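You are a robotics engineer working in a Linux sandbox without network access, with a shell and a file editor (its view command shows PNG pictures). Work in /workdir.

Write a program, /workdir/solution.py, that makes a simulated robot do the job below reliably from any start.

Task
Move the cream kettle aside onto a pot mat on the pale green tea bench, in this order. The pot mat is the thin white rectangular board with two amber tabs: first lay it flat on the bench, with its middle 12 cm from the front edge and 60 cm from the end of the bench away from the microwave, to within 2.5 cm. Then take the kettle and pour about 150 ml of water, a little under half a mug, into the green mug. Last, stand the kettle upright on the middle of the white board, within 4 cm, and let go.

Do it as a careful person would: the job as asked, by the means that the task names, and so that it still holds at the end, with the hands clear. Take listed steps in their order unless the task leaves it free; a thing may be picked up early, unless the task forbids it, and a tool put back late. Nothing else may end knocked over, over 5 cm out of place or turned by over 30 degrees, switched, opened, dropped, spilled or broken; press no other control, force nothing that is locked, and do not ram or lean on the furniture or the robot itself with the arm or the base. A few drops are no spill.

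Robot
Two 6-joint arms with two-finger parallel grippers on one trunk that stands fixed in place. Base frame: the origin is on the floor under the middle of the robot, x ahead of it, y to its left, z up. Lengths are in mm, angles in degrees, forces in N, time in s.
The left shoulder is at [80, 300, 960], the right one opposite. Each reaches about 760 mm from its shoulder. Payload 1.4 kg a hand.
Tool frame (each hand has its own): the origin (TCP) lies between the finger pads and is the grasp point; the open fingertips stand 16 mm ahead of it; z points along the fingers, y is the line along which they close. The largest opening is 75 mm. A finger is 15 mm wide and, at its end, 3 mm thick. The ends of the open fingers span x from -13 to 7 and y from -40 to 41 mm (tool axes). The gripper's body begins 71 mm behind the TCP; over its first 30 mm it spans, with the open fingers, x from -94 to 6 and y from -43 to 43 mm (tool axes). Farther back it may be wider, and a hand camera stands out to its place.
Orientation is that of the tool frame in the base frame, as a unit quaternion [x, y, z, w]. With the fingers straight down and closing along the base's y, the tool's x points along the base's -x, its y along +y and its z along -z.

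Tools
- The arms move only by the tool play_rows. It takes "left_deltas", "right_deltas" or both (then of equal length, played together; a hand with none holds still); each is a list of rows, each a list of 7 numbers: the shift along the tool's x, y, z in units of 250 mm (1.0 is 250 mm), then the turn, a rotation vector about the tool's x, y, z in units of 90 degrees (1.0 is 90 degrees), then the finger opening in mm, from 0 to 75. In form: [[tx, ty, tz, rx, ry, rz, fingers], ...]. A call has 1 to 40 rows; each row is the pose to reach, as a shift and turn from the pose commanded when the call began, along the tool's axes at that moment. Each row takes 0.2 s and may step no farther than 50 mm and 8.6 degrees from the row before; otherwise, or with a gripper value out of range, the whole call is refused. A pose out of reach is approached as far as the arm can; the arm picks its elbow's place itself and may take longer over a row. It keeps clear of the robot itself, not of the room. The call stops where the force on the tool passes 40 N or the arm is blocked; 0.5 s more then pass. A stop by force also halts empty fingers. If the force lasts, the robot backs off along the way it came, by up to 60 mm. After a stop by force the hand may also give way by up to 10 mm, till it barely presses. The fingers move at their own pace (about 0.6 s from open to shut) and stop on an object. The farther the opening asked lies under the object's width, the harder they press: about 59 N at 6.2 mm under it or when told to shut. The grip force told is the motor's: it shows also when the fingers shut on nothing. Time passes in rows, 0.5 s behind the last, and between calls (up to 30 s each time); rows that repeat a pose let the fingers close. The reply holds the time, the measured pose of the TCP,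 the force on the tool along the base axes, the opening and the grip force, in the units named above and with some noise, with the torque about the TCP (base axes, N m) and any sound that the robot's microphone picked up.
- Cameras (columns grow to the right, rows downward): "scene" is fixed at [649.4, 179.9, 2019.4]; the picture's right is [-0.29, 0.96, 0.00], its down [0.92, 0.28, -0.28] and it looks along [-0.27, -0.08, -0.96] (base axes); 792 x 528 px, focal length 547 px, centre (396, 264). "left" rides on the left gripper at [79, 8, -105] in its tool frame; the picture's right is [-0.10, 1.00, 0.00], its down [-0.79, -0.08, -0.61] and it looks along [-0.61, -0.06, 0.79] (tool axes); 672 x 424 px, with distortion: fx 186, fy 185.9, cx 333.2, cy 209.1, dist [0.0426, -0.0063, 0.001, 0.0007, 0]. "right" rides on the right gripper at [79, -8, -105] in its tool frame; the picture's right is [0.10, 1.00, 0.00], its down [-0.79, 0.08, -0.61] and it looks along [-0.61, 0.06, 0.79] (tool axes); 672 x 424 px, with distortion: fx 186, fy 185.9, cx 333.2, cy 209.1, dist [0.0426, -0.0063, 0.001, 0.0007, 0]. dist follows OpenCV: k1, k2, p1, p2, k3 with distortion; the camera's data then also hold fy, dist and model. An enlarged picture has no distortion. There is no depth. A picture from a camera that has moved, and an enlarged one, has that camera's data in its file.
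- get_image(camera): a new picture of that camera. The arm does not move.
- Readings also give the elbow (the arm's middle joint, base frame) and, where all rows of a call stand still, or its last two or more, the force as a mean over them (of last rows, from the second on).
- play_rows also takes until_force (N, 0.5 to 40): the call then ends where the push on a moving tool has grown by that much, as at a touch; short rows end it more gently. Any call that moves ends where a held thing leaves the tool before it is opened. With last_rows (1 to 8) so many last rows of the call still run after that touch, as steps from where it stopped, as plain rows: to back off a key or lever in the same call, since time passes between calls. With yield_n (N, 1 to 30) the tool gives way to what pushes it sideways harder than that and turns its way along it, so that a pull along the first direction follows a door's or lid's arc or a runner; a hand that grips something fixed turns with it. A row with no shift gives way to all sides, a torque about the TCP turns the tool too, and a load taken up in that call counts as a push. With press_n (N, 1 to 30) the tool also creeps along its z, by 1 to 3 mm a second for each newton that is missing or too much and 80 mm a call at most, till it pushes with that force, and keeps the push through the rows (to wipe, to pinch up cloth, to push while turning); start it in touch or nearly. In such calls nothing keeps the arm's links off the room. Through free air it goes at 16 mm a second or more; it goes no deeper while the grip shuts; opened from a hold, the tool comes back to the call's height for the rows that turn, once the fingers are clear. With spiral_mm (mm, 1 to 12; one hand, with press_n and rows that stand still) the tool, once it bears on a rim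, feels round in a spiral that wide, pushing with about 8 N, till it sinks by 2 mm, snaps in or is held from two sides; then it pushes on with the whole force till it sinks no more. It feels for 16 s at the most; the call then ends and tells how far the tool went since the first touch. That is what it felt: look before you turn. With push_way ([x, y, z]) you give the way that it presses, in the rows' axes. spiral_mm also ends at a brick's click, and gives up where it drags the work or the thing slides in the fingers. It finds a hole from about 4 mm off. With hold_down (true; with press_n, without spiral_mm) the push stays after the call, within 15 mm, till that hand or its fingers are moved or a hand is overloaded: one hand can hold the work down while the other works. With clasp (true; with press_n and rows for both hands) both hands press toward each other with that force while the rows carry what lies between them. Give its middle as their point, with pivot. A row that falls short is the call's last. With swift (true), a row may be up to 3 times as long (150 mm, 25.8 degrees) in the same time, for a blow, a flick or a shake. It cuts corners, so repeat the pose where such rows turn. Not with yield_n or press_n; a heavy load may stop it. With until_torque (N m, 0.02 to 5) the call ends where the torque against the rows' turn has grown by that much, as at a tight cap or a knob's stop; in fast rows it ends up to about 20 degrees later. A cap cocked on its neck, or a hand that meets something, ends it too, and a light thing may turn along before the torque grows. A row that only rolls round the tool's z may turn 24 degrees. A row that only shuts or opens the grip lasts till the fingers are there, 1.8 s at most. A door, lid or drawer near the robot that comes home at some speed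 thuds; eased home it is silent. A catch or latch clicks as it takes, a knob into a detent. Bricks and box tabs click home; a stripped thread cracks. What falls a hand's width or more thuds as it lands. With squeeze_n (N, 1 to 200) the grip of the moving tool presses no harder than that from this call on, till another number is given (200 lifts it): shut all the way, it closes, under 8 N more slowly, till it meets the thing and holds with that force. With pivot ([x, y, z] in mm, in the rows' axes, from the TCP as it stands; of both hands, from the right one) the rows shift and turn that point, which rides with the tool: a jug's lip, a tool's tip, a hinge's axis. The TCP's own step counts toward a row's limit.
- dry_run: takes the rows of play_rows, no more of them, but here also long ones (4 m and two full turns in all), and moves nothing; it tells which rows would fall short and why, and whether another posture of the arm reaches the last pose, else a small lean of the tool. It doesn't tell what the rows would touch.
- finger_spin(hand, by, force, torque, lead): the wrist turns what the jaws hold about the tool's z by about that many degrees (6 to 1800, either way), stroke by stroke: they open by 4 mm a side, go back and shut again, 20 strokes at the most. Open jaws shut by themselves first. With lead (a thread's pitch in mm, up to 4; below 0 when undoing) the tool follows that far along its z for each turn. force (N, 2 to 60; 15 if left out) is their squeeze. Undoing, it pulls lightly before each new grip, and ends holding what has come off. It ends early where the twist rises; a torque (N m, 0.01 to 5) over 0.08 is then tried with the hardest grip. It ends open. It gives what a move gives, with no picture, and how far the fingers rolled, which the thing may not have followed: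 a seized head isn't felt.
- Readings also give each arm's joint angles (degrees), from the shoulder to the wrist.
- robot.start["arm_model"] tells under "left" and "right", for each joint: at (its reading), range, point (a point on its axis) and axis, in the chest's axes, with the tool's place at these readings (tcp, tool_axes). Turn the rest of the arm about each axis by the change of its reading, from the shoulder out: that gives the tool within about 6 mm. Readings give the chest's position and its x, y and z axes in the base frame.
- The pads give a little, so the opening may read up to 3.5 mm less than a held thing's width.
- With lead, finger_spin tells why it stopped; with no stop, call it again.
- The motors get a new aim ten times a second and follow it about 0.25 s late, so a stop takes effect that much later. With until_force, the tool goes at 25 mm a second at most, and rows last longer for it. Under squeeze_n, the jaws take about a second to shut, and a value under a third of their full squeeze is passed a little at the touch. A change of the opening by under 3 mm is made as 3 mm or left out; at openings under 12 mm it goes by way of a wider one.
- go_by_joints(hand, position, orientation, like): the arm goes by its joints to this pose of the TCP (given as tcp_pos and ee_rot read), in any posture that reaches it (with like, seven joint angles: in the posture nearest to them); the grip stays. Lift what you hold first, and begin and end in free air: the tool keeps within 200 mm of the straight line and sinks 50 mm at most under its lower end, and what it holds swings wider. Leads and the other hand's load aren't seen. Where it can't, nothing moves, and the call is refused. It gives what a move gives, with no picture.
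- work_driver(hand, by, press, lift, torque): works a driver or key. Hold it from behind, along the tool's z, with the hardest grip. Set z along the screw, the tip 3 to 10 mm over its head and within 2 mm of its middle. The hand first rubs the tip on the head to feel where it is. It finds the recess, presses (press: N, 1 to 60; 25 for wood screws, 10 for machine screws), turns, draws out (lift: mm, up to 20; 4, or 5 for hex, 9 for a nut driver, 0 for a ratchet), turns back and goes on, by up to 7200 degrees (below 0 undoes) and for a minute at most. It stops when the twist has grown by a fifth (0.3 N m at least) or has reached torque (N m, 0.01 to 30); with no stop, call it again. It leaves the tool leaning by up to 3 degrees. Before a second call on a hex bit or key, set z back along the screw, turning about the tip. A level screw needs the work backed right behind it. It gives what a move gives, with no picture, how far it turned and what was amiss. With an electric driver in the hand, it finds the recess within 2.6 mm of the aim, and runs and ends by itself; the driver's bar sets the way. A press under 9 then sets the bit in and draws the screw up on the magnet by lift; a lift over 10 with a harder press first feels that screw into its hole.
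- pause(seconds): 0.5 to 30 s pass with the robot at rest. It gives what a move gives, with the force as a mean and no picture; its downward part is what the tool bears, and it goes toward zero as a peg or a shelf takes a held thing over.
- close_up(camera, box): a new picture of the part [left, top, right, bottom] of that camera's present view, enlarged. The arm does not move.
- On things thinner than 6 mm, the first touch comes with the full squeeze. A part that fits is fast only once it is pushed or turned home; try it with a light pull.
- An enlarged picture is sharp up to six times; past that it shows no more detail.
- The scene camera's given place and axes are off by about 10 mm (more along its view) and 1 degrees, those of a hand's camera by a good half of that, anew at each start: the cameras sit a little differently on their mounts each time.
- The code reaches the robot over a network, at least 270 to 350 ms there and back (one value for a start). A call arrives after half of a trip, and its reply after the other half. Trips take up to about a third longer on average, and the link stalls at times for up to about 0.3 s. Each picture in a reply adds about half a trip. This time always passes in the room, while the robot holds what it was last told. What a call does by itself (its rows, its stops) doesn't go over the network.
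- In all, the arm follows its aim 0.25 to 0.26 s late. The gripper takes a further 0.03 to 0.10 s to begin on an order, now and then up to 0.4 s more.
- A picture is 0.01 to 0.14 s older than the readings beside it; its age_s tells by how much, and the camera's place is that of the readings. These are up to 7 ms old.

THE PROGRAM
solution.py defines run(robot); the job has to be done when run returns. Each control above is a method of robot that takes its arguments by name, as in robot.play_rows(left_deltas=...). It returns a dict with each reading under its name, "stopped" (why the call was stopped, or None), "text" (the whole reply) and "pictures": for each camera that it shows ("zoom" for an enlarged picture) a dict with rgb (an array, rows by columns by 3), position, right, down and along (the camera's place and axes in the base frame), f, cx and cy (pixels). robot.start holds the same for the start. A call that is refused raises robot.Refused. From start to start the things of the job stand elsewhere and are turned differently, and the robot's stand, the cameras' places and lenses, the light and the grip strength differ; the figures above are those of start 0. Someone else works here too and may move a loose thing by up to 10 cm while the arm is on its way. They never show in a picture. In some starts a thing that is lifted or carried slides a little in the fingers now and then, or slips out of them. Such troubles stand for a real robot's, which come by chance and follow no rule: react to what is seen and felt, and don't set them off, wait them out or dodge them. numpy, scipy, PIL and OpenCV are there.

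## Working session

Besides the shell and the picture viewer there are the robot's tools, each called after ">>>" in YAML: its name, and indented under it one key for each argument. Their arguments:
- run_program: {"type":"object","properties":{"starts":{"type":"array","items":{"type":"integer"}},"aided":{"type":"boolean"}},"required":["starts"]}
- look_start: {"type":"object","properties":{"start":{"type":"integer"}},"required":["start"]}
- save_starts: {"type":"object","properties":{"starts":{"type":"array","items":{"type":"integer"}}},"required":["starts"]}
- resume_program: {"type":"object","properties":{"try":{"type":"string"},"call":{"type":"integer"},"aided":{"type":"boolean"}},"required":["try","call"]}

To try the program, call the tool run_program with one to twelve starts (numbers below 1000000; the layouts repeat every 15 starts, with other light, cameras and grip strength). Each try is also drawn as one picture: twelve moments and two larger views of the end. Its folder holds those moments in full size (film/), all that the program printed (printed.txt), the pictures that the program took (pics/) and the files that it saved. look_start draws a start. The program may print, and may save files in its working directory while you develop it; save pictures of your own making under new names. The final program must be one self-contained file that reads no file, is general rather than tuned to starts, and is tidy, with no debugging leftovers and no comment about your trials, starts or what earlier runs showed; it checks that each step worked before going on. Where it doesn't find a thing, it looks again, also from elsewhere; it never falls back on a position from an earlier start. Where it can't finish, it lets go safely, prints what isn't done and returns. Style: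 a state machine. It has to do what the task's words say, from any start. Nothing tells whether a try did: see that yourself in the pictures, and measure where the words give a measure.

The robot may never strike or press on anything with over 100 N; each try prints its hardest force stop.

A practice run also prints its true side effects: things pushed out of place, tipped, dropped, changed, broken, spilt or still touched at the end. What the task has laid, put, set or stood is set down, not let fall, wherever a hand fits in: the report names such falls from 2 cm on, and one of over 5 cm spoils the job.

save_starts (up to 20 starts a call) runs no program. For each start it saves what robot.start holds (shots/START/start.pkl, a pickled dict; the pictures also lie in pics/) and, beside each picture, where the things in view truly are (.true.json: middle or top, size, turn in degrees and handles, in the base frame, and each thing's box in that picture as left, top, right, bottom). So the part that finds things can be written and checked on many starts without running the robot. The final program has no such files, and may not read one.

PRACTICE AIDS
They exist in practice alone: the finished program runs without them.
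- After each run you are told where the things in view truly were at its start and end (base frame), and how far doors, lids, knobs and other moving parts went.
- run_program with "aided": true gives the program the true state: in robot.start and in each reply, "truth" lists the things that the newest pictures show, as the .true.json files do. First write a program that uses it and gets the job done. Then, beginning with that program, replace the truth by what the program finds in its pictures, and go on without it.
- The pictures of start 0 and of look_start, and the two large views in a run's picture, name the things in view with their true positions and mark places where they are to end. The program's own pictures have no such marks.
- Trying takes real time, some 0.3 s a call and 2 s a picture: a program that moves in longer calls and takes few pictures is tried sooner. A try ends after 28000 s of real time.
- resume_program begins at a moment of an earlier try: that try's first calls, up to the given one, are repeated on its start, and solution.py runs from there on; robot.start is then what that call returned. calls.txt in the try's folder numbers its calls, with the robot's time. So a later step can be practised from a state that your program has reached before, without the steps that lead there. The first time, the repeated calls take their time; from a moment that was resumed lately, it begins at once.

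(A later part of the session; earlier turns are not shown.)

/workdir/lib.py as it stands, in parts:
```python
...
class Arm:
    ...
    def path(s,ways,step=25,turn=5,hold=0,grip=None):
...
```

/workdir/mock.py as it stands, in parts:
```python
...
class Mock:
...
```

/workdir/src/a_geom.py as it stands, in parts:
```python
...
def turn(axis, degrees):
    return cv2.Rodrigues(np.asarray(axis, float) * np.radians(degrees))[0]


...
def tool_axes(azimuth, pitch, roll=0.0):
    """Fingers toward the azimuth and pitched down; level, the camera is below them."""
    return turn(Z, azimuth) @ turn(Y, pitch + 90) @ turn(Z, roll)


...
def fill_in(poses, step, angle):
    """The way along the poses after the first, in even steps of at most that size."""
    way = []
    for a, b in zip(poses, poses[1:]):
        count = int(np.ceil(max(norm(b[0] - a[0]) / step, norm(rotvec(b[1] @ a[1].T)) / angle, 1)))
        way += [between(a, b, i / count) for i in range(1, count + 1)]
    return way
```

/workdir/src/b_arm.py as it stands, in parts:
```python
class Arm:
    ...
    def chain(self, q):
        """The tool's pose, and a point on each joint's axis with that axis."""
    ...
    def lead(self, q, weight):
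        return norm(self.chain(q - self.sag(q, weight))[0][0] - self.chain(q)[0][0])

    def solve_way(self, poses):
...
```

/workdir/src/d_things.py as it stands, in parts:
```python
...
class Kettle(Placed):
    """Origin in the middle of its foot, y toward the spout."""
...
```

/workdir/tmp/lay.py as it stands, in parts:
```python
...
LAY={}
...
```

```bash
cd /workdir && cat exp8.py; echo ------------; cat exp9.py; echo -----------; cat tmp/t11.py; echo ----------; cat tmp/data.py; echo -------; cat mock.py; echo ------; cat tmp/t14.py
```

```text
import sys; sys.path.insert(0,'/workdir')
from dev import *
def run(robot):
    s=robot.start; T=things(s)
    A=Arm(robot,'right')
    m=np.array(T['place mat blank']['centre']); by=T['kettle base']['centre'][1]-18
    goal=vec(450,by-150,902)
    def log(tag):
        o=things(A.reply)['place mat blank']; print(tag,A.reply['time_s'],'mat',np.array(o['centre'])-goal,o['yaw'],'tip',A.pose()[0]+16*A.pose()[1][:,2]-goal,'F',A.read('force'),extra(A.reply))
    R=tool_axes(20,60); A.load_at=vec(0,0,16)
    def at(p,h): return vec(p[0],p[1],904+h)-16*R[:,2],R
    c=vec(max(370,m[0]-15),m[1],0); d=goal-m
    A.go(at(c,130),at(c,40),opening=0); log('above')
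    way=A.solve_way(fill_in([A.aim,at(c,0)],10,5)); n=len(way)
    A.follow(way+way[-1:]*3,weights=np.r_[[0]*n,-2,-4,-6]); log('down')
    mid=c+[min(d[0],0),0,0] if d[0]<0 else c+[0,d[1],0]
    A.go(at(mid,0),at(c+d,0),step=14); log('dragged')
    A.follow([A.q]*6,weights=np.linspace(-5,0,6)); log('eased')
    A.go(at(c+d,50),step=12); log('up')
------------
import sys; sys.path.insert(0,'/workdir')
from dev import *
from exp1 import jway,hand_zoom
import pickle
def run(robot):
    s=robot.start; T=things(s); log={'truth':s['truth'],'pics':{}}
    L=Arm(robot,'left'); Rr=Arm(robot,'right'); sc=s['pictures']['scene']
    def keep(tag,r):
        log['pics'][tag]=dict(pic=list(r['pictures'].values())[0],left=(L.pose(),L.read('finger_gap')),right=(Rr.pose(),Rr.read('finger_gap')),truth=r.get('truth'))
        return log['pics'][tag]['pic']
    for n in s['pictures']: keep('start_'+n,{'pictures':{n:s['pictures'][n]}})
    h0=np.array(T['kettle']['handles'][0]); K0=h0+[0,125,-113]; mug=true_mug(T)
    keep('kettle',hand_zoom(robot,'scene',sc,K0+[0,-30,100],150))
    Rr.follow(jway([Rr.q,vec(-20,-11,94,79,100,-50),vec(54,-11,94,79,131,-110)],5),opening=0)
    keep('survey',robot.get_image(camera='right')); keep('survey_scene',robot.get_image(camera='scene'))
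    R=tool_axes(0,2,-4); h=h0+[0,7,5]+R[:,2]*19
    L.go((vec(330,260,1080),tool_axes(-10,65)),(vec(420,h[1]+110,1130),tool_axes(-20,30)),(h-200*R[:,2]+[0,20,20],R),opening=62)
    keep('far',robot.get_image(camera='left'))
    keep('mug',hand_zoom(robot,'scene',sc,mug-[0,0,40],80))
    L.go((h-110*R[:,2],R)); keep('near',robot.get_image(camera='left'))
    L.go((h-50*R[:,2],R)); keep('close',robot.get_image(camera='left'))
    pickle.dump(log,open('log.pkl','wb'))
-----------
from calib import *
import time
from multiprocessing import Pool
cv2.setNumThreads(1)
I=np.eye(3)
def q(m): return '--' if m is None else f'{m.quality():.2f}/{len(m.points)}'
def one(s):
    log=log26(s); K0,mug,mat,by=truth26(log); r=view26(log,'survey'); sc=view26(log,'survey_scene'); sc.doubt=vec(10,10,14,1,1,1); t=time.time()
    g=Mat((vec(480,-120,900),I),[20,20,15,3,3,5])
    ms=[find(v,g,(200,360,0),range(-90,90,10),step=6) for v in (sc,r)]; t1=time.time()-t
    M=Mat(next(filter(None,ms)).thing.pose,[60,60,0,0,0,10]); M.pose=M.guess=vec(*M.pose[0][:2],900),turn(Z,rotvec(M.pose[1])[2])
    f=fuse([(M,m) for m in ms])
    b=find(r,Bench((vec(350,-600,900),I),[20,20,3,1,1,3]),(120,280,0),range(-4,5),step=6)
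    B=Bench(b.thing.pose,[60,60,0,0,0,10]); B.pose=B.guess=vec(*B.pose[0][:2],900),turn(Z,rotvec(B.pose[1])[2])
    f=fuse([(M,m) for m in f]+[(B,b)]); e1=B.local(M.pose[0])-(mat-[330,by-750,902])
    f=fuse([(m.thing,m) for m in f]+[(B,snap(sc,copy(B),(8,5,3)))]); e2=B.local(M.pose[0])-(mat-[330,by-750,902]); t2=time.time()-t
    u=find(sc,Mug((vec(480,280,900),I),[20,20,8,1,1,0]),(200,280,0)); t3=time.time()-t
    k=find(sc,Kettle((vec(640,160,916),I),[20,20,8,1,1,5]),(200,280,0),range(-40,41,10),step=6); t4=time.time()-t
    return f'{s} mat {q(ms[0])} {q(ms[1])} bench {q(b)} fused {[q(m) for m in f]} rel {e1[:2]} {e2[:2]} abs {(M.pose[0]-mat)[:2]} r {r.strayed()}\n    mug {q(u)} {u and u.thing.pose[0]-mug} kettle {q(k)} {k and k.thing.pose[0]-K0} {k and rotvec(k.thing.pose[1])} t {t1:.1f} {t2:.1f} {t3:.1f} {t4:.1f}'
if __name__=='__main__':
    print(os.cpu_count())
    for l in Pool(2).map(one,STARTS): print(l)
----------
import sys; sys.path.insert(0,'/workdir')
from dev import *
import pickle
from tmp.lay import LAY
def zooms(run):
    log=pickle.load(open(f'/workdir/runs/{run}/log.pkl','rb'))
    fs=[f for f in sorted(glob.glob(f'/workdir/runs/{run}/pics/*_zoom.png'))][-len(log):]
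    return [dict(l,file=f) for l,f in zip(log,fs)]
def grid(view,reach,step,axes=None):
    g=np.arange(-reach,reach+.1,step); a,b=axes
    return (g[:,None,None]*a+g[None,:,None]*b).reshape(-1,3)
def locate(view,thing,reach=40,axes=None,tries=4,step=4):
    if axes is None:
        d=thing.pose[0]+thing.pose[1][:,2]*80-view.pose[0]; d/=norm(d); a=np.cross(d,view.pose[1][:,1]); a/=norm(a); axes=a,np.cross(d,a)
    sh=grid(view,reach,step,axes); sc=view.likely_shifts(thing,sh,step*.75); start=thing.pose; best=None
    for _ in range(tries):
        s=sh[sc.argmax()]; sc=np.where(np.linalg.norm(sh-s,axis=1)<10,-9,sc)
        thing.pose=start[0]+s,start[1]; m=snap(view,thing)
        if m is None: continue
        a=m.agreement().mean()
        if best is None or a>best[0]: best=a,thing.pose,m
    if best is None: thing.pose=start; return None
    thing.pose=best[1]; return best[2]
STARTS=[30,31,32,33,34,35,36,37,38,40,42,44]
def log26(s): return pickle.load(open(f'/workdir/runs/026_start{s}/log.pkl','rb'))
def view26(log,tag):
    e=log['pics'][tag]; G={n:Gripper(*e[n]) for n in ('left','right')}
    own='left' if tag in('far','near','close','start_left') else 'right' if tag in('survey','start_right') else None
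    v=View(e['pic'],(10,1))
    if own:
        v.doubt=vec(5,5,5,.6,.6,.6)
        for reach in (8,6,4,3,3):
            m=v.marks(G[own],reach)
            for _ in range(2): adjust([m],[v],reach)
        v.mount=v.strayed(); v.magree=m.agreement().mean(); v.guess=v.pose; v.doubt=vec(6,6,6,3,3,3)
    v.screens=list(G.values()); return v
def truth26(log):
    T=things({'truth':log['truth']}); return np.array(T['kettle']['handles'][0])+[0,125,-113],true_mug(T)-[0,0,95],np.array(T['place mat blank']['centre']),T['tea bench']['top'][1]
-------
import sys,pickle,json,glob,runpy,copy,numpy as np
from scipy.spatial.transform import Rotation as Rot
class Mock:
    class Refused(Exception): pass
    def __init__(s,i):
        s.start=pickle.load(open(f'/workdir/shots/{i}/start.pkl','rb'))
        T=[o for f in sorted(glob.glob(f'/workdir/shots/{i}/pics/*.true.json')) for o in json.load(open(f))['things']]
        s.start['truth']=T; s.r={k:v for k,v in s.start.items() if k!='pictures'}; s.n=0
    def play_rows(s,left_deltas=None,right_deltas=None,**k):
        a=sys._getframe(1).f_locals['self']; rows=np.array(left_deltas or right_deltas); assert len(rows)<=40
        d=np.diff(np.r_[np.zeros((1,7)),rows],axis=0); assert np.linalg.norm(d[:,:3],axis=1).max()<=.2001
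        r=s.r=dict(s.r); r['time_s']=round(r['time_s']+.2*len(rows)+.9,1); r['text']=''; r['stopped']=None
        lead=a.lead(a.q,a.weight)
        if lead>100: print('!! LEAD at call end',round(lead))
        r[a.side+'_tcp_pos']=list(a.aim[0]); r[a.side+'_ee_rot']=list(Rot.from_matrix(a.aim[1]).as_quat()); r[a.side+'_joint angles']=list(np.insert(a.q,2,0))
        r[a.side+'_finger_gap']=max(a.opening,22.8) if a.side=='left' else a.opening
        return r
    def pause(s,seconds): return s.r
    def get_image(s,camera): return {'pictures':{camera:s.start['pictures'][camera]},'truth':s.start['truth'],'text':'','stopped':None}
    def close_up(s,camera,box): return {'pictures':{'zoom':s.start['pictures'][camera]},'truth':s.start['truth'],'text':'','stopped':None}
if __name__=='__main__':
    import io,contextlib
    for i in map(int,sys.argv[2:]):
        m=Mock(i); b=io.StringIO()
        try:
            with contextlib.redirect_stdout(b): runpy.run_path(sys.argv[1])['run'](m)
        finally: print(i,'mock time',m.r['time_s'],[l for l in b.getvalue().split('\n') if l.startswith('!!')])
------
from calib import *
def rep(v,M):
    w=water_line(v,M); ok=np.isfinite(w)
    if not ok.any(): return 'blind'
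    i=np.nanargmax(w); o=np.where(ok&(np.abs(Mug.LEVELS-Mug.LEVELS[i])>6),w,-1).max()
    return f'{Mug.LEVELS[i]:.1f}:{w[i]:.3f}/{o:.3f}'
for run in ('019_start1','019_start2','019_start13'):
  for cam in ('right','scene'):
    out=[]
    for z in zooms(run):
        if z['tag'].startswith('look') and z['cam']==cam:
            v=View(load_pic(z['file']),(10,1)); m=find(v,Mug((z['mug']-[0,0,95],np.eye(3)),[25,25,25,3,3,0]),(40,40,0)); out.append(rep(v,m.thing))
    print(run,cam,*out)
for s in STARTS:
    log=log26(s); K0,mug,_,_=truth26(log); v=view26(log,'mug'); m=find(v,Mug((mug,np.eye(3)),[25,25,15,1,1,0]),(40,40,0))
    sc=view26(log,'survey_scene'); Mug.LEAST_QUALITY=0; u=find(sc,Mug((vec(480,280,900),np.eye(3)),[20,20,8,1,1,0]),(200,280,0)); f=find(sc,Mug((vec(560,mug[1]-400,900),np.eye(3)),[20,20,8,1,1,0]),(280,280,0)); Mug.LEAST_QUALITY=.42
    e=v.pose[0]-mug
    print(s,m and (round(m.quality(),2),rep(v,m.thing)),'off %.0f'%np.degrees(np.arctan2(norm(e[:2]),e[2])),'wide %.2f'%u.quality(),(u.thing.pose[0]-mug).round(),'false %.2f'%f.quality())
```

View /workdir/start0/pics/000_scene.png

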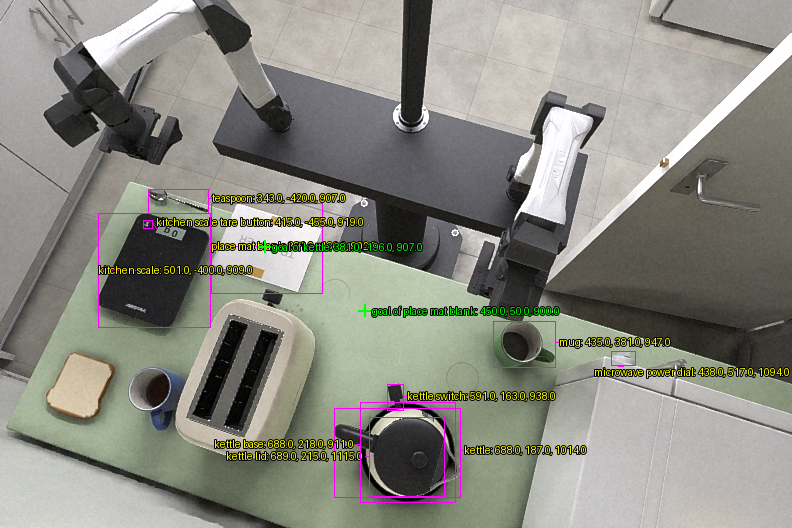

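```bash
cd /workdir && ls runs runs/019_start1 runs/019_start1/pics && cat runs/019_start1/printed.txt | cut -c1-260 | head -40; cat tmp/lay.py; cat exp3.py | head -20
```

```text
runs:
002_start13
003_start13
004_start13
005_start13
006_start13
007_start13
008_start13
009_start13
010_start13
011_start1
011_start13
012_start0
012_start13
012_start28
013_start13
013_start28
014_start13
014_start28
015_start13
015_start28
016_start13
016_start3
016_start4
016_start6
017_start1
017_start13
018_start6
019_start1
019_start13
019_start2
020_start13
021_start1
021_start13
022_start13
023_start1
023_start13
023_start28
024_start0
024_start6
024_start7
025_start0
025_start7
026_start30
026_start31
026_start32
026_start33
026_start34
026_start35
026_start36
026_start37
026_start38
026_start40
026_start42
026_start44

runs/019_start1:
calls.txt
film
film.png
log.pkl
pics
printed.txt
solution.py

runs/019_start1/pics:
000_left.json
000_left.png
000_right.json
000_right.png
000_scene.json
000_scene.png
002_left.json
002_left.png
004_zoom.json
004_zoom.png
006_left.json
006_left.png
010_left.json
010_left.png
014_left.json
014_left.png
019_right.json
019_right.png
020_zoom.json
020_zoom.png
022_zoom.json
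022_zoom.png
023_zoom.json
023_zoom.png
027_zoom.json
027_zoom.png
030_zoom.json
030_zoom.png
031_zoom.json
031_zoom.png
035_zoom.json
035_zoom.png
039_zoom.json
039_zoom.png
040_zoom.json
040_zoom.png
043_zoom.json
043_zoom.png
047_zoom.json
047_zoom.png
048_zoom.json
048_zoom.png
052_zoom.json
052_zoom.png
056_zoom.json
056_zoom.png
057_zoom.json
057_zoom.png
060_zoom.json
060_zoom.png
064_zoom.json
064_zoom.png
065_zoom.json
065_zoom.png
069_zoom.json
069_zoom.png
073_zoom.json
073_zoom.png
074_zoom.json
074_zoom.png
075_left.json
075_left.png
21.6 carried -30 d [ 0.  -1.7  4.1] rot [-0.6  3.3 -0.9] z 1040.0 gap 20.9 53.8 
!! view [  49.1   39.    40.2   -9.5   37.4 -109.9] el 51 off 29 dist 502 clr 83 low 1120 u [1.3 1.2 1.4 0.9 1.  1.2 1.5] v [0.2 0.2 0.1 0.1 0.  0.5 0.6] hid 0.00 out 0.00
40.0 ready tilt 61.6 lip [ 2.3 -4.1 40.1] err [-0.  1.  5.] slip [0. 1. 1.] [ 0.  0. -0.]
44.0 72 tilt 72.1 lip [ 2.9 -7.  23.7] err [-1. -1.  2.] slip [ 0. -0.  1.] [ 0.  0. -0.]
47.6 look tilt 58.9 lip [-67.3 -20.9  33.9] err [-3. -4.  2.] slip [ 0. -1. -0.] [ 1.  0. -0.]
52.2 76 tilt 76.2 lip [ 1.9 -8.6 23.1] err [-1. -2.  2.] slip [-0. -0.  1.] [ 1.  0. -0.]
56.0 look tilt 58.5 lip [-67.9 -19.1  36.1] err [-3. -1.  2.] slip [-0. -0.  0.] [ 0. -0. -0.]
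60.9 79 tilt 79.9 lip [ 2.2 -9.9 21.4] err [-1. -2.  1.] slip [-0.  0.  0.] [ 0.  0. -0.]
64.9 look tilt 58.5 lip [-69.3 -20.9  35.1] err [-5. -3.  2.] slip [-0. -0.  0.] [ 0. -0.  0.]
69.7 82 tilt 82.6 lip [ 1.6 -9.9 24.1] err [-3. -1.  4.] slip [-1. -0.  1.] [ 0.  0. -0.]
73.6 look tilt 57.9 lip [-59.9 -20.5  40. ] err [-4. -4.  5.] slip [ 1. -0.  1.] [ 0.  2. -1.]
78.4 84 tilt 84.3 lip [  8.5 -11.1  27.1] err [-3. -2.  6.] slip [1. 1. 2.] [ 0.  3. -2.]
82.4 look tilt 57.5 lip [-61.4 -20.1  42.3] err [-4. -4.  6.] slip [2. 0. 1.] [ 0.  2. -1.]
87.5 86 tilt 86.5 lip [  8.3 -10.1  28.5] err [-3. -1.  7.] slip [2. 1. 1.] [ 0.  2. -2.]
91.3 look tilt 57.6 lip [-60.5 -19.9  42.2] err [-5. -3.  6.] slip [2. 0. 1.] [ 1.  2. -1.]



                                                                                                                                                                                                                                                                    
import json,glob,pickle,numpy as np
LAY={}
for i in range(20):
    T={}
    for f in sorted(glob.glob(f'/workdir/shots/{i}/pics/*.true.json')):
        for o in json.load(open(f))['things']:
            T.setdefault(o['name'],[])
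            if all(o.get('centre')!=p.get('centre') for p in T[o['name']]): T[o['name']].append(o)
    LAY[i]=T
def green(i):
    ms=[m for k,v in LAY[i].items() if 'mug' in k for m in v]
    m=max(ms,key=lambda m:m['centre'][1]); a=np.radians(m['yaw'])
    return np.array(m['centre'][:2])-19*np.array([np.cos(a),np.sin(a)]),m['yaw']
if __name__=='__main__':
    for i in range(20):
        T=LAY[i]; s=pickle.load(open(f'/workdir/shots/{i}/start.pkl','rb')); c=s['pictures']['scene']
        m,yaw=green(i); d=np.array(c['position'])-[*m,995]
        mat=T['place mat blank'][0]
        print(i,'by',T['tea bench'][0]['top'],'mug',m.round(),yaw,'mat',mat['centre'],mat['yaw'],'ket',T['kettle'][0]['centre'],T['kettle'][0]['yaw'],'cam az %.0f off %.0f'%(np.degrees(np.arctan2(d[1],d[0])),np.degrees(np.arctan2(np.hypot(*d[:2]),d[2]))),'f',round(c['f']))
import sys; sys.path.insert(0,'/workdir')
from dev import *
DEPTH=4; UP=10
def slip(r,L,g,Rg,tag):
    try: K,Rk=true_k(r)
    except KeyError: print(tag,'no truth',list(things(r))); return
    p,R=L.pose()
    print(L.reply['time_s'],tag,'d',Rk.T@(p-K)-g,'rot',rotvec(Rg@(Rk.T@R).T),'z',K[2].round(),'gap',L.read('finger_gap'),L.read('grip_force'),L.reply['stopped'] or '')
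def run(robot):
    s=robot.start; T=things(s)
    L=Arm(robot,'left')
    h0=np.array(T['kettle']['handles'][0]); K0=h0+[0,125,-113]
    mug=true_mug(T)
    R=tool_axes(0,5,-4)
    h=h0+[0,7,UP]+R[:,2]*DEPTH
    L.go((vec(330,260,1080),tool_axes(-10,65)),(vec(420,h[1]+110,1130),tool_axes(-20,30)),(h-110*R[:,2]+[0,0,10],R),opening=62)
    L.go((h,R),step=12)
    L.hold(5,opening=0)
    g,Rg=L.pose(); g=g-K0
    slip(robot.get_image(camera='scene'),L,g,Rg,'shut')
```

View /workdir/runs/019_start1/film.png

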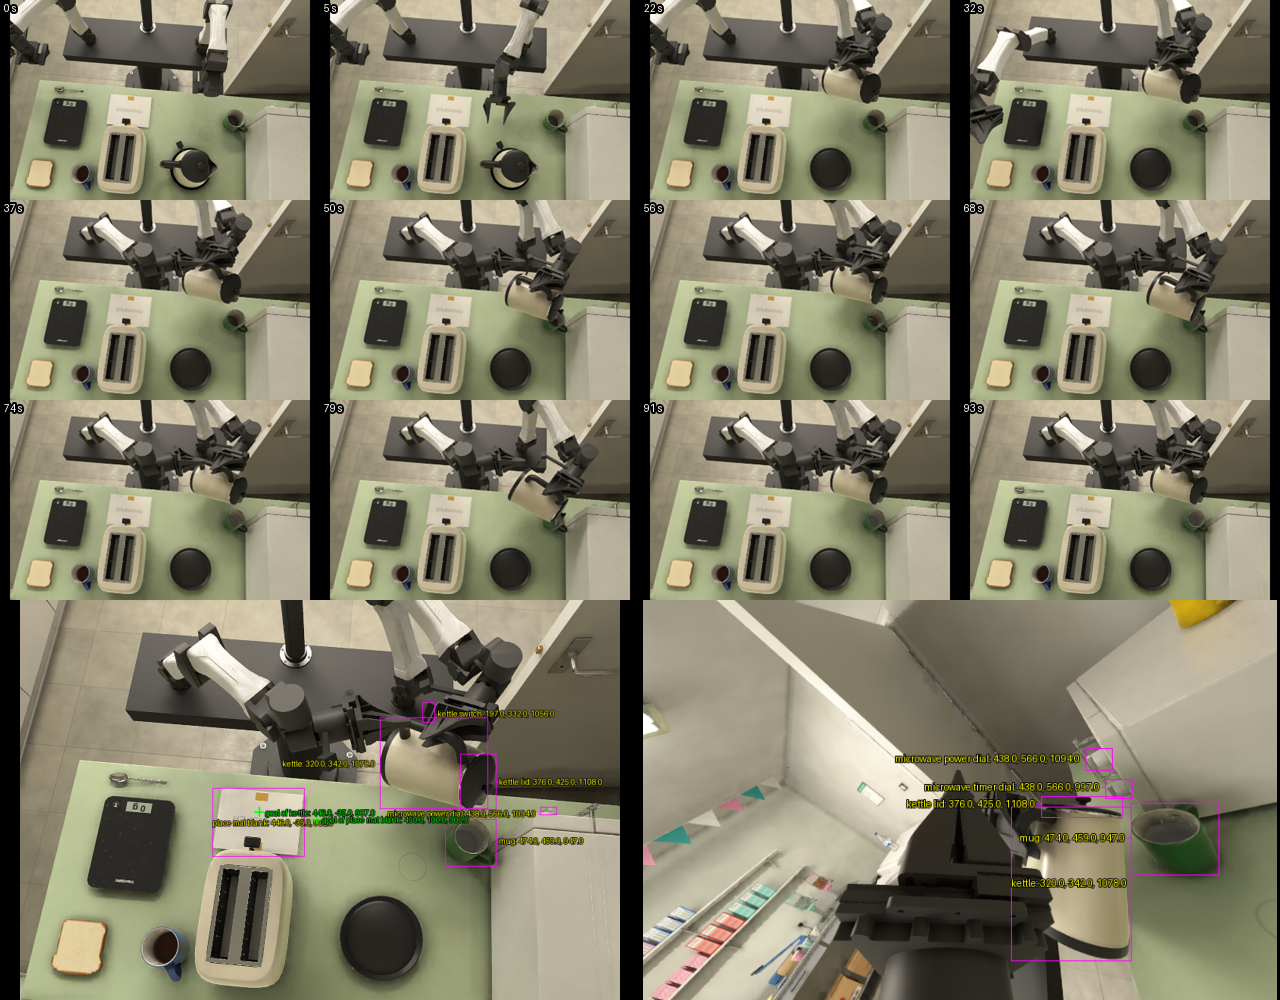

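```bash
cd /workdir && python3 tmp/lay.py | head -15; python3 - <<'E'
import sys; sys.path.insert(0,'/workdir')
from tmp.lay import LAY
for i in range(15):
    T=LAY[i]; by=T['tea bench'][0]['top'][1]
    print(i,by,[(k,[round(v[0]['centre'][0]),round(v[0]['centre'][1]-by)],[round(x) for x in v[0]['size']],round(v[0].get('yaw',0))) for k,v in T.items() if 'centre' in v[0] and k in('toaster','toaster lever','microwave','kitchen scale')])
print({k:v for k,v in LAY[0].items()}.keys())
E
```

```text
0 by [608.0, 200.0, 900.0] mug [433. 362.] 84.0 mat [381.0, -196.0, 902.0] -90.0 ket [688.0, 187.0, 1014.0] -90.0 cam az -40 off 15 f 547
1 by [608.0, 250.0, 900.0] mug [462. 444.] 50.0 mat [446.0, -35.0, 902.0] -90.0 ket [688.0, 237.0, 1014.0] -90.0 cam az -46 off 22 f 684
2 by [608.0, 200.0, 900.0] mug [404. 353.] 23.0 mat [417.0, -126.0, 902.0] -90.0 ket [688.0, 187.0, 1014.0] -90.0 cam az 78 off 34 f 725
3 by [608.0, 100.0, 900.0] mug [469. 244.] -6.0 mat [436.0, -195.0, 902.0] -90.0 ket [688.0, 87.0, 1014.0] -90.0 cam az -161 off 18 f 725
4 by [608.0, 100.0, 900.0] mug [399. 213.] 9.0 mat [389.0, -240.0, 902.0] -90.0 ket [688.0, 87.0, 1014.0] -90.0 cam az -79 off 23 f 553
5 by [608.0, 150.0, 900.0] mug [469. 318.] 135.0 mat [455.0, -251.0, 902.0] -90.0 ket [688.0, 137.0, 1014.0] -90.0 cam az -74 off 13 f 482
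6 by [608.0, 100.0, 900.0] mug [500. 259.] 175.0 mat [424.0, -221.0, 902.0] -90.0 ket [688.0, 87.0, 1014.0] -90.0 cam az -118 off 17 f 502
7 by [608.0, 200.0, 900.0] mug [414. 306.] -102.0 mat [386.0, -129.0, 902.0] -90.0 ket [688.0, 187.0, 1014.0] -90.0 cam az -78 off 27 f 615
8 by [608.0, 150.0, 900.0] mug [484. 200.] -109.0 mat [509.0, -142.0, 902.0] -90.0 ket [688.0, 137.0, 1014.0] -90.0 cam az -130 off 23 f 666
9 by [608.0, 100.0, 900.0] mug [410. 287.] 119.0 mat [388.0, -215.0, 902.0] -90.0 ket [688.0, 87.0, 1014.0] -90.0 cam az -77 off 14 f 528
10 by [608.0, 200.0, 900.0] mug [467. 317.] 75.0 mat [500.0, -113.0, 902.0] -90.0 ket [688.0, 187.0, 1014.0] -90.0 cam az -70 off 21 f 634
11 by [608.0, 100.0, 900.0] mug [426. 177.] 7.0 mat [419.0, -180.0, 902.0] -90.0 ket [688.0, 87.0, 1014.0] -90.0 cam az -43 off 11 f 472
12 by [608.0, 100.0, 900.0] mug [431. 182.] 108.0 mat [383.0, -130.0, 902.0] -90.0 ket [688.0, 87.0, 1014.0] -90.0 cam az -117 off 30 f 674
13 by [608.0, 100.0, 900.0] mug [460. 221.] 135.0 mat [472.0, -237.0, 902.0] -90.0 ket [688.0, 87.0, 1014.0] -90.0 cam az -144 off 21 f 662
14 by [608.0, 150.0, 900.0] mug [486. 322.] -66.0 mat [395.0, -211.0, 902.0] -90.0 ket [688.0, 137.0, 1014.0] -90.0 cam az -81 off 33 f 554
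0 200.0 [('kitchen scale', [501, -600], [170, 220, 18], -90)]
1 250.0 [('kitchen scale', [528, -570], [170, 220, 18], -90)]
2 200.0 [('kitchen scale', [567, -600], [170, 220, 18], -90)]
3 100.0 [('kitchen scale', [528, -541], [170, 220, 18], -90)]
4 100.0 [('kitchen scale', [528, -626], [170, 220, 18], -90)]
5 150.0 [('kitchen scale', [574, -600], [170, 220, 18], -90)]
6 100.0 [('kitchen scale', [503, -600], [170, 220, 18], -90)]
7 200.0 [('kitchen scale', [528, -570], [170, 220, 18], -90)]
8 150.0 [('kitchen scale', [581, -600], [170, 220, 18], -90)]
9 100.0 [('kitchen scale', [528, -546], [170, 220, 18], -90)]
10 200.0 [('kitchen scale', [574, -600], [170, 220, 18], -90)]
11 100.0 [('kitchen scale', [528, -540], [170, 220, 18], -90)]
12 100.0 [('kitchen scale', [528, -538], [170, 220, 18], -90)]
13 100.0 [('kitchen scale', [575, -600], [170, 220, 18], -90)]
14 150.0 [('kitchen scale', [560, -600], [170, 220, 18], -90)]
dict_keys(['place mat blank', 'tea bench', 'kettle', 'mug', 'teaspoon', 'kitchen scale tare button', 'microwave timer dial', 'microwave power dial', 'kitchen scale', 'kettle switch', 'tea bench first drawer', 'kettle lid', 'kettle base', 'toaster browning dial', 'toaster cancel button'])
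```

```bash
cd /workdir && for d in 024_start6 025_start0 025_start7; do cut -c1-170 runs/$d/printed.txt; done; export OMP_NUM_THREADS=1; cd tmp; timeout 200 python3 t14.py 2>/dev/null | head -6; cd ..; cut -c1-150 runs/019_start13/printed.txt | head -16; cut -c1-150 runs/019_start2/printed.txt | grep -v look | head -9; python3 - <<'E'
import sys; sys.path.insert(0,'/workdir')
from tmp.lay import LAY
for i in range(15):
    T=LAY[i]; by=T['tea bench'][0]['top'][1]
    print(i,by,[(k[8:],[round(v[0]['centre'][0]),round(v[0]['centre'][1]-by),round(v[0]['centre'][2])]) for k,v in T.items() if 'centre' in v[0] and k.startswith('toaster')])
E
```

```text
Traceback (most recent call last):
  File "solution.py", line 6, in run
    m=np.array(T['place mat blank']['centre']); by=T['tea bench top']['centre'][1]
                                                   ~^^^^^^^^^^^^^^^^^
KeyError: 'tea bench top'
above 3.9 mat [ -69. -246.    0.] -90.0 tip [ -76.9 -245.5   41.2] F [-0.4 -0.7  2.7] 
down 6.1 mat [ -69. -246.    0.] -90.0 tip [ -79.8 -245.4   12.7] F [-4.2 -3.2 17.1] 
dragged 11.6 mat [-25. -30.   0.] -90.0 tip [-35.3 -17.8  10.7] F [-8.2 -5.5 10.9] 
eased 13.6 mat [ -9. -17.   0.] -90.0 tip [-14.2  -1.4  16.4] F [2.7 4.5 6.5] 
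up 15.4 mat [ -8. -17.   0.] -90.0 tip [-11.3  -0.9  53.2] F [-3.4 -3.6 -2.1] 
above 4.6 mat [ -64. -179.    0.] -90.0 tip [ -79.1 -178.4   40.2] F [0.3 0.  2.7] 
down 6.8 mat [ -64. -179.    0.] -90.0 tip [ -79.4 -178.8    2.7] F [-2.  -1.7  9.2] 
dragged 11.3 mat [-19.  -7.   0.] -91.0 tip [-30.6  -2.7   4.1] F [-9.5 -6.5  7.3] 
eased 13.4 mat [-18.  -7.   0.] -91.0 tip [-17.5  -1.2   5.7] F [-4.7 -4.2 -1.1] 
up 15.3 mat [-18.  -7.   0.] -91.0 tip [-15.9  -0.3  51.4] F [-4.3 -4.6 -1.8] 
019_start1 right 34.5:0.010/0.007 11.0:0.019/0.009 19.0:0.099/0.010 36.5:0.125/0.004 47.0:0.135/0.003 58.0:0.133/0.005
019_start1 scene 47.5:0.006/0.005 9.0:0.010/0.007 18.0:0.078/0.009 35.0:0.105/0.006 47.5:0.121/0.004 58.5:0.120/0.005
019_start2 right 24.5:0.013/0.012 12.5:0.015/0.009 18.5:0.115/0.010 35.5:0.144/0.005 52.0:0.147/0.007 61.0:0.144/0.007
019_start2 scene 17.5:0.006/0.006 14.0:0.007/0.006 19.5:0.112/0.009 36.5:0.119/0.005 50.5:0.129/0.006 61.5:0.128/0.006
019_start13 right 17.0:0.005/0.004 4.0:0.008/0.008 11.5:0.007/0.006 21.5:0.004/0.004 12.5:0.006/0.004 11.0:0.006/0.005
019_start13 scene 13.0:0.002/0.001 13.5:0.003/0.001 13.5:0.003/0.003 11.0:0.004/0.003 13.5:0.003/0.002 16.5:0.004/0.001
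23.7 carried -60 d [-17.5  12.2  24.7] rot [-15.2  39.6 -44.6] z 1044.0 gap 22.1 57.8 
!! view [  34.    29.7   42.5   29.4   25.9 -109.3] el 58 off 80 dist 393 clr 66 low 1144 u [1.2 1.1 1.1 0.6 0.8 1.  1.1] v [-0.2 -0.2 -0.  -0.  -0.2 
   >> 41.5 ['the left forearm leant on something, up to 24 N']
41.5 ready tilt 55.6 lip [-24.4   6.9  35.5] err [ -3.   3. -18.] slip [ 6.  3. -1.] [ 6. -5. -1.]
46.4 72 tilt 61.4 lip [-33.7  19.1  23.5] err [ -6.   6. -18.] slip [-2. -5. -2.] [ 11. -11.   1.]
   >> 49.1 ['stops so far: 1', 'stopped in row 4 (left hand): the arm was blocked; the commanded pose is now the measured one']
   >> 51.0 ['stops so far: 1']
51.0 look tilt 49.3 lip [-95.5   3.1  48.7] err [ -4.   6. -11.] slip [-2. -2. -4.] [ 10. -11.   0.]
   >> 53.9 ['stops so far: 1']
   >> 56.2 ['stops so far: 1']
56.2 76 tilt 63.6 lip [-39.9  28.4  36.4] err [-4. 10. -6.] slip [-2. -6. -3.] [ 13. -14.   2.]
   >> 59.0 ['stops so far: 2', 'stopped in row 4 (left hand): the arm was blocked; the commanded pose is now the measured one']
   >> 60.9 ['stops so far: 2']
60.9 look tilt 49.9 lip [-93.4  -0.2  50.5] err [-4.  5. -8.] slip [ 0.  0. -3.] [ 8. -9.  1.]
   >> 63.9 ['stops so far: 2']
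   >> 66.2 ['stops so far: 2']
23.0 carried -38 d [ 3.3 -7.2 -6.1] rot [-3.1 -0.2  1.5] z 1044.0 gap 20.1 54.8 
!! view [  45.6   39.    39.9   -2.5   24.8 -107.8] el 58 off 56 dist 433 clr 78 low 1120 u [1.2 1.1 1.2 0.7 0.9 1.  1.1] v [0.3 0.2 0.3 0.2 0.1 0.5 0
41.2 ready tilt 61.4 lip [ 1.9 -0.7 41.5] err [1. 1. 5.] slip [-0.  0. -2.] [ 0. -0.  0.]
45.8 72 tilt 71.9 lip [ 2.1 -2.6 24.1] err [1. 0. 2.] slip [ 0. -0. -1.] [ 0.  1. -0.]
54.7 76 tilt 76.0 lip [ 3.1 -2.  25.7] err [1. 1. 4.] slip [-0.  0. -1.] [0. 0. 0.]
63.8 79 tilt 79.6 lip [ 0.9 -3.2 24.1] err [1. 2. 3.] slip [ 1.  0. -1.] [ 0.  1. -0.]
72.8 82 tilt 82.6 lip [ 0.1 -4.7 23. ] err [0. 1. 2.] slip [ 1.  0. -1.] [0. 1. 0.]
81.9 84 tilt 84.7 lip [ 0.  -4.5 27.4] err [0. 0. 5.] slip [ 0.  1. -2.] [0. 0. 0.]
91.5 86 tilt 86.6 lip [-2.3 -4.4 27.1] err [-2.  2.  5.] slip [ 1.  1. -2.] [0. 1. 0.]
0 200.0 [('browning dial', [513, -330, 938]), ('cancel button', [516, -270, 938])]
1 250.0 [('cancel button', [543, -240, 938]), ('browning dial', [540, -300, 938])]
2 200.0 []
3 100.0 [('browning dial', [540, -271, 938])]
4 100.0 [('browning dial', [540, -356, 938]), ('cancel button', [543, -296, 938])]
5 150.0 []
6 100.0 [('browning dial', [515, -330, 938]), ('cancel button', [518, -270, 938])]
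7 200.0 [('cancel button', [543, -240, 938])]
8 150.0 []
9 100.0 [('browning dial', [540, -276, 938])]
10 200.0 []
11 100.0 [('browning dial', [540, -270, 938])]
12 100.0 [('browning dial', [540, -268, 938])]
13 100.0 [('browning dial', [587, -330, 938])]
14 150.0 []
```

```bash
cd /workdir && export OMP_NUM_THREADS=1 && cat > tmp/t20.py <<'E'
import sys; sys.path.insert(0,'/workdir')
from dev import *
from mock import Mock
m=Mock(0); L=Arm(m,'left'); Rr=Arm(m,'right')
print(L.limits.T)
Rg=tool_axes(-4,2,-4); g=Kettle.GRIP+19*Rg[:,2]; L.load_at=Rg.T@(Kettle.HEAVY-g)
def ik(K,psi,th=0):
    Rk=turn(Z,psi)@turn(X,-th); q=vec(-20,0,90,0,40,0)
    q=L.solve_way(fill_in([L.aim,(vec(330,260,1080),tool_axes(-10,65)),(vec(420,200,1130),tool_axes(-20,30)),(vec(500,100,1050),Rg),(K+Rk@g,Rk@Rg)],30,6))[-1]
    return q
for by in (100,250):
  for psi in (10,0,-20,-40,-60):
    for z in (904,960):
      try: q=ik(vec(450,by-150,z),psi); print(by,psi,z,q,round(L.lead(q,12.5)),'elbow',L.chain(q)[1][2].round(),'wrist',L.chain(q)[1][3].round())
      except Trouble as e: print(by,psi,z,e)
for by in (100,250):
  for d in ((0,0,0),(0,0,40),(-12,0,80),(-40,0,110),(-65,0,130),(-100,0,145)):
      q=ik(vec(688,by+18,916)+d,0); led=q-L.sag(q,13.5); print(by,d,q,round(L.lead(q,13.5)),led)
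for q in (vec(54,-11,94,79,131,-110),vec(-20,-11,94,79,100,-50)):
    (p,R),P,A=Rr.chain(q); print(p,P.round(),p+R@vec(79,-8,-105))
E
python3 tmp/t20.py
```

```text
[[-147.  -87.   18.  -87.    3. -117.]
 [ 172.  117.  174.   87.  177.  117.]]
100 10 904 [ 61.2  53.2  60.4 -18.4 157.1   8.7] 64 elbow [ 171.   97. 1118.] wrist [ 291. -121. 1076.]
100 10 960 [ 61.2  51.9  49.8  -6.6 157.1   8.7] 65 elbow [ 170.  100. 1123.] wrist [ 291. -121. 1132.]
100 0 904 [ 62.   45.2  75.3 -26.6 148.    7.2] 71 elbow [ 157.  117. 1146.] wrist [ 270.  -97. 1074.]
100 0 960 [ 62.   42.3  67.2 -15.7 148.    7.2] 72 elbow [ 153.  125. 1155.] wrist [ 270.  -97. 1130.]
100 -20 904 [ 62.   31.8  98.3 -37.6 128.    5.6] 92 elbow [ 135.  159. 1184.] wrist [ 241.  -40. 1072.]
100 -20 960 [ 62.   27.4  91.5 -26.4 128.    5.6] 95 elbow [ 126.  175. 1194.] wrist [ 241.  -40. 1128.]
100 -40 904 [ 58.8  20.7 115.5 -44.1 104.8   4.5] 120 elbow [ 119.  203. 1207.] wrist [ 229.   21. 1072.]
100 -40 960 [ 58.8  15.2 108.7 -31.9 104.8   4.5] 124 elbow [ 106.  223. 1215.] wrist [ 229.   21. 1128.]
100 -60 904 [ 51.8  12.5 126.7 -47.1  77.8   3.6] 140 elbow [ 108.  239. 1218.] wrist [ 235.   78. 1072.]
100 -60 960 [ 51.8   6.3 119.5 -33.8  77.8   3.6] 144 elbow [  90.  261. 1222.] wrist [ 235.   78. 1128.]
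250 10 904 [ 51.5  25.8 107.4 -39.5 147.4   7.1] 55 elbow [ 144.  194. 1198.] wrist [ 281.   23. 1074.]
250 10 960 [ 51.5  20.9 100.6 -27.8 147.4   7.1] 57 elbow [ 131.  210. 1207.] wrist [ 281.   23. 1130.]
250 0 904 [ 51.8  19.9 116.4 -43.3 137.8   6.2] 65 elbow [ 128.  214. 1208.] wrist [ 259.   46. 1073.]
250 0 960 [ 51.8  14.4 109.5 -30.9 137.8   6.2] 67 elbow [ 113.  232. 1216.] wrist [ 259.   46. 1129.]
250 -20 904 [ 49.8   8.1 132.1 -47.9 115.8   5. ] 92 elbow [  97.  256. 1221.] wrist [ 228.  101. 1072.]
250 -20 960 [ 49.8   1.5 124.6 -33.9 115.8   5. ] 96 elbow [  77.  279. 1224.] wrist [ 228.  101. 1128.]
250 -40 904 [ 42.9  -2.7 143.6 -48.9  88.9   4. ] 121 elbow [  65.  295. 1224.] wrist [ 213.  158. 1072.]
250 -40 960 [ 42.9 -10.  135.3 -33.3  88.9   4. ] 126 elbow [  41.  318. 1220.] wrist [ 213.  158. 1128.]
250 -60 904 [ 30.5  -9.  148.9 -47.5  56.5   2.7] 126 elbow [  42.  311. 1221.] wrist [ 217.  207. 1072.]
250 -60 960 [ 30.5 -16.5 140.  -31.1  56.5   2.7] 130 elbow [  12.  328. 1213.] wrist [ 217.  207. 1128.]
100 (0, 0, 0) [ 31.3  56.5  52.3 -16.5 117.3   5. ] 145 [ 31.3  50.6  48.5 -27.3 117.8  -4.4]
100 (0, 0, 40) [ 31.3  56.3  43.4  -7.5 117.3   5. ] 146 [ 31.3  50.4  39.7 -18.3 117.8  -4.4]
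100 (-12, 0, 80) [ 31.9  54.   38.6  -0.3 117.9   5.1] 142 [ 31.9  48.2  34.9 -11.  118.4  -4.3]
100 (-40, 0, 110) [ 33.5  46.2  45.8   0.3 119.5   5.1] 134 [ 33.5  40.7  42.1 -10.  120.1  -4.3]
100 (-65, 0, 130) [ 35.1  40.1  51.7   0.5 121.1   5.2] 127 [ 35.1  34.8  48.1  -9.4 121.6  -4.2]
100 (-100, 0, 145) [ 37.5  32.2  61.2  -0.9 123.4   5.3] 118 [ 37.5  27.2  57.6 -10.3 124.   -4.1]
250 (0, 0, 0) [ 16.6  40.1  81.7 -29.8 102.6   4.4] 157 [ 16.6  34.4  77.6 -43.8 103.   -5. ]
250 (0, 0, 40) [ 16.6  37.8  76.2 -22.  102.6   4.4] 159 [ 16.6  32.1  72.1 -36.  103.   -5. ]
250 (-12, 0, 80) [ 17.   33.8  73.6 -15.3 102.9   4.5] 156 [ 17.   28.2  69.4 -29.2 103.4  -4.9]
250 (-40, 0, 110) [ 18.   26.9  77.2 -12.1 104.    4.5] 150 [ 18.   21.6  73.1 -25.8 104.4  -4.9]
250 (-65, 0, 130) [ 19.   21.3  80.7  -9.9 105.    4.5] 144 [ 19.   16.3  76.6 -23.5 105.4  -4.9]
250 (-100, 0, 145) [ 20.6  13.8  87.1  -8.9 106.5   4.6] 135 [ 20.6   9.2  83.  -22.1 107.   -4.8]
[ 333.8 -161.6 1149.2] [[  60. -300.  919.]
 [  72. -284.  960.]
 [  42. -325. 1219.]
 [ 181. -134. 1309.]
 [ 216.  -85. 1250.]
 [ 218. -122. 1213.]] [ 318.2 -157.8 1279.8]
[ 273.9 -444.  1079.3] [[  60. -300.  919.]
 [  79. -307.  960.]
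 [  31. -290. 1219.]
 [ 253. -370. 1309.]
 [ 310. -391. 1250.]
 [ 282. -388. 1205.]] [ 184.8 -461.  1174.6]
```

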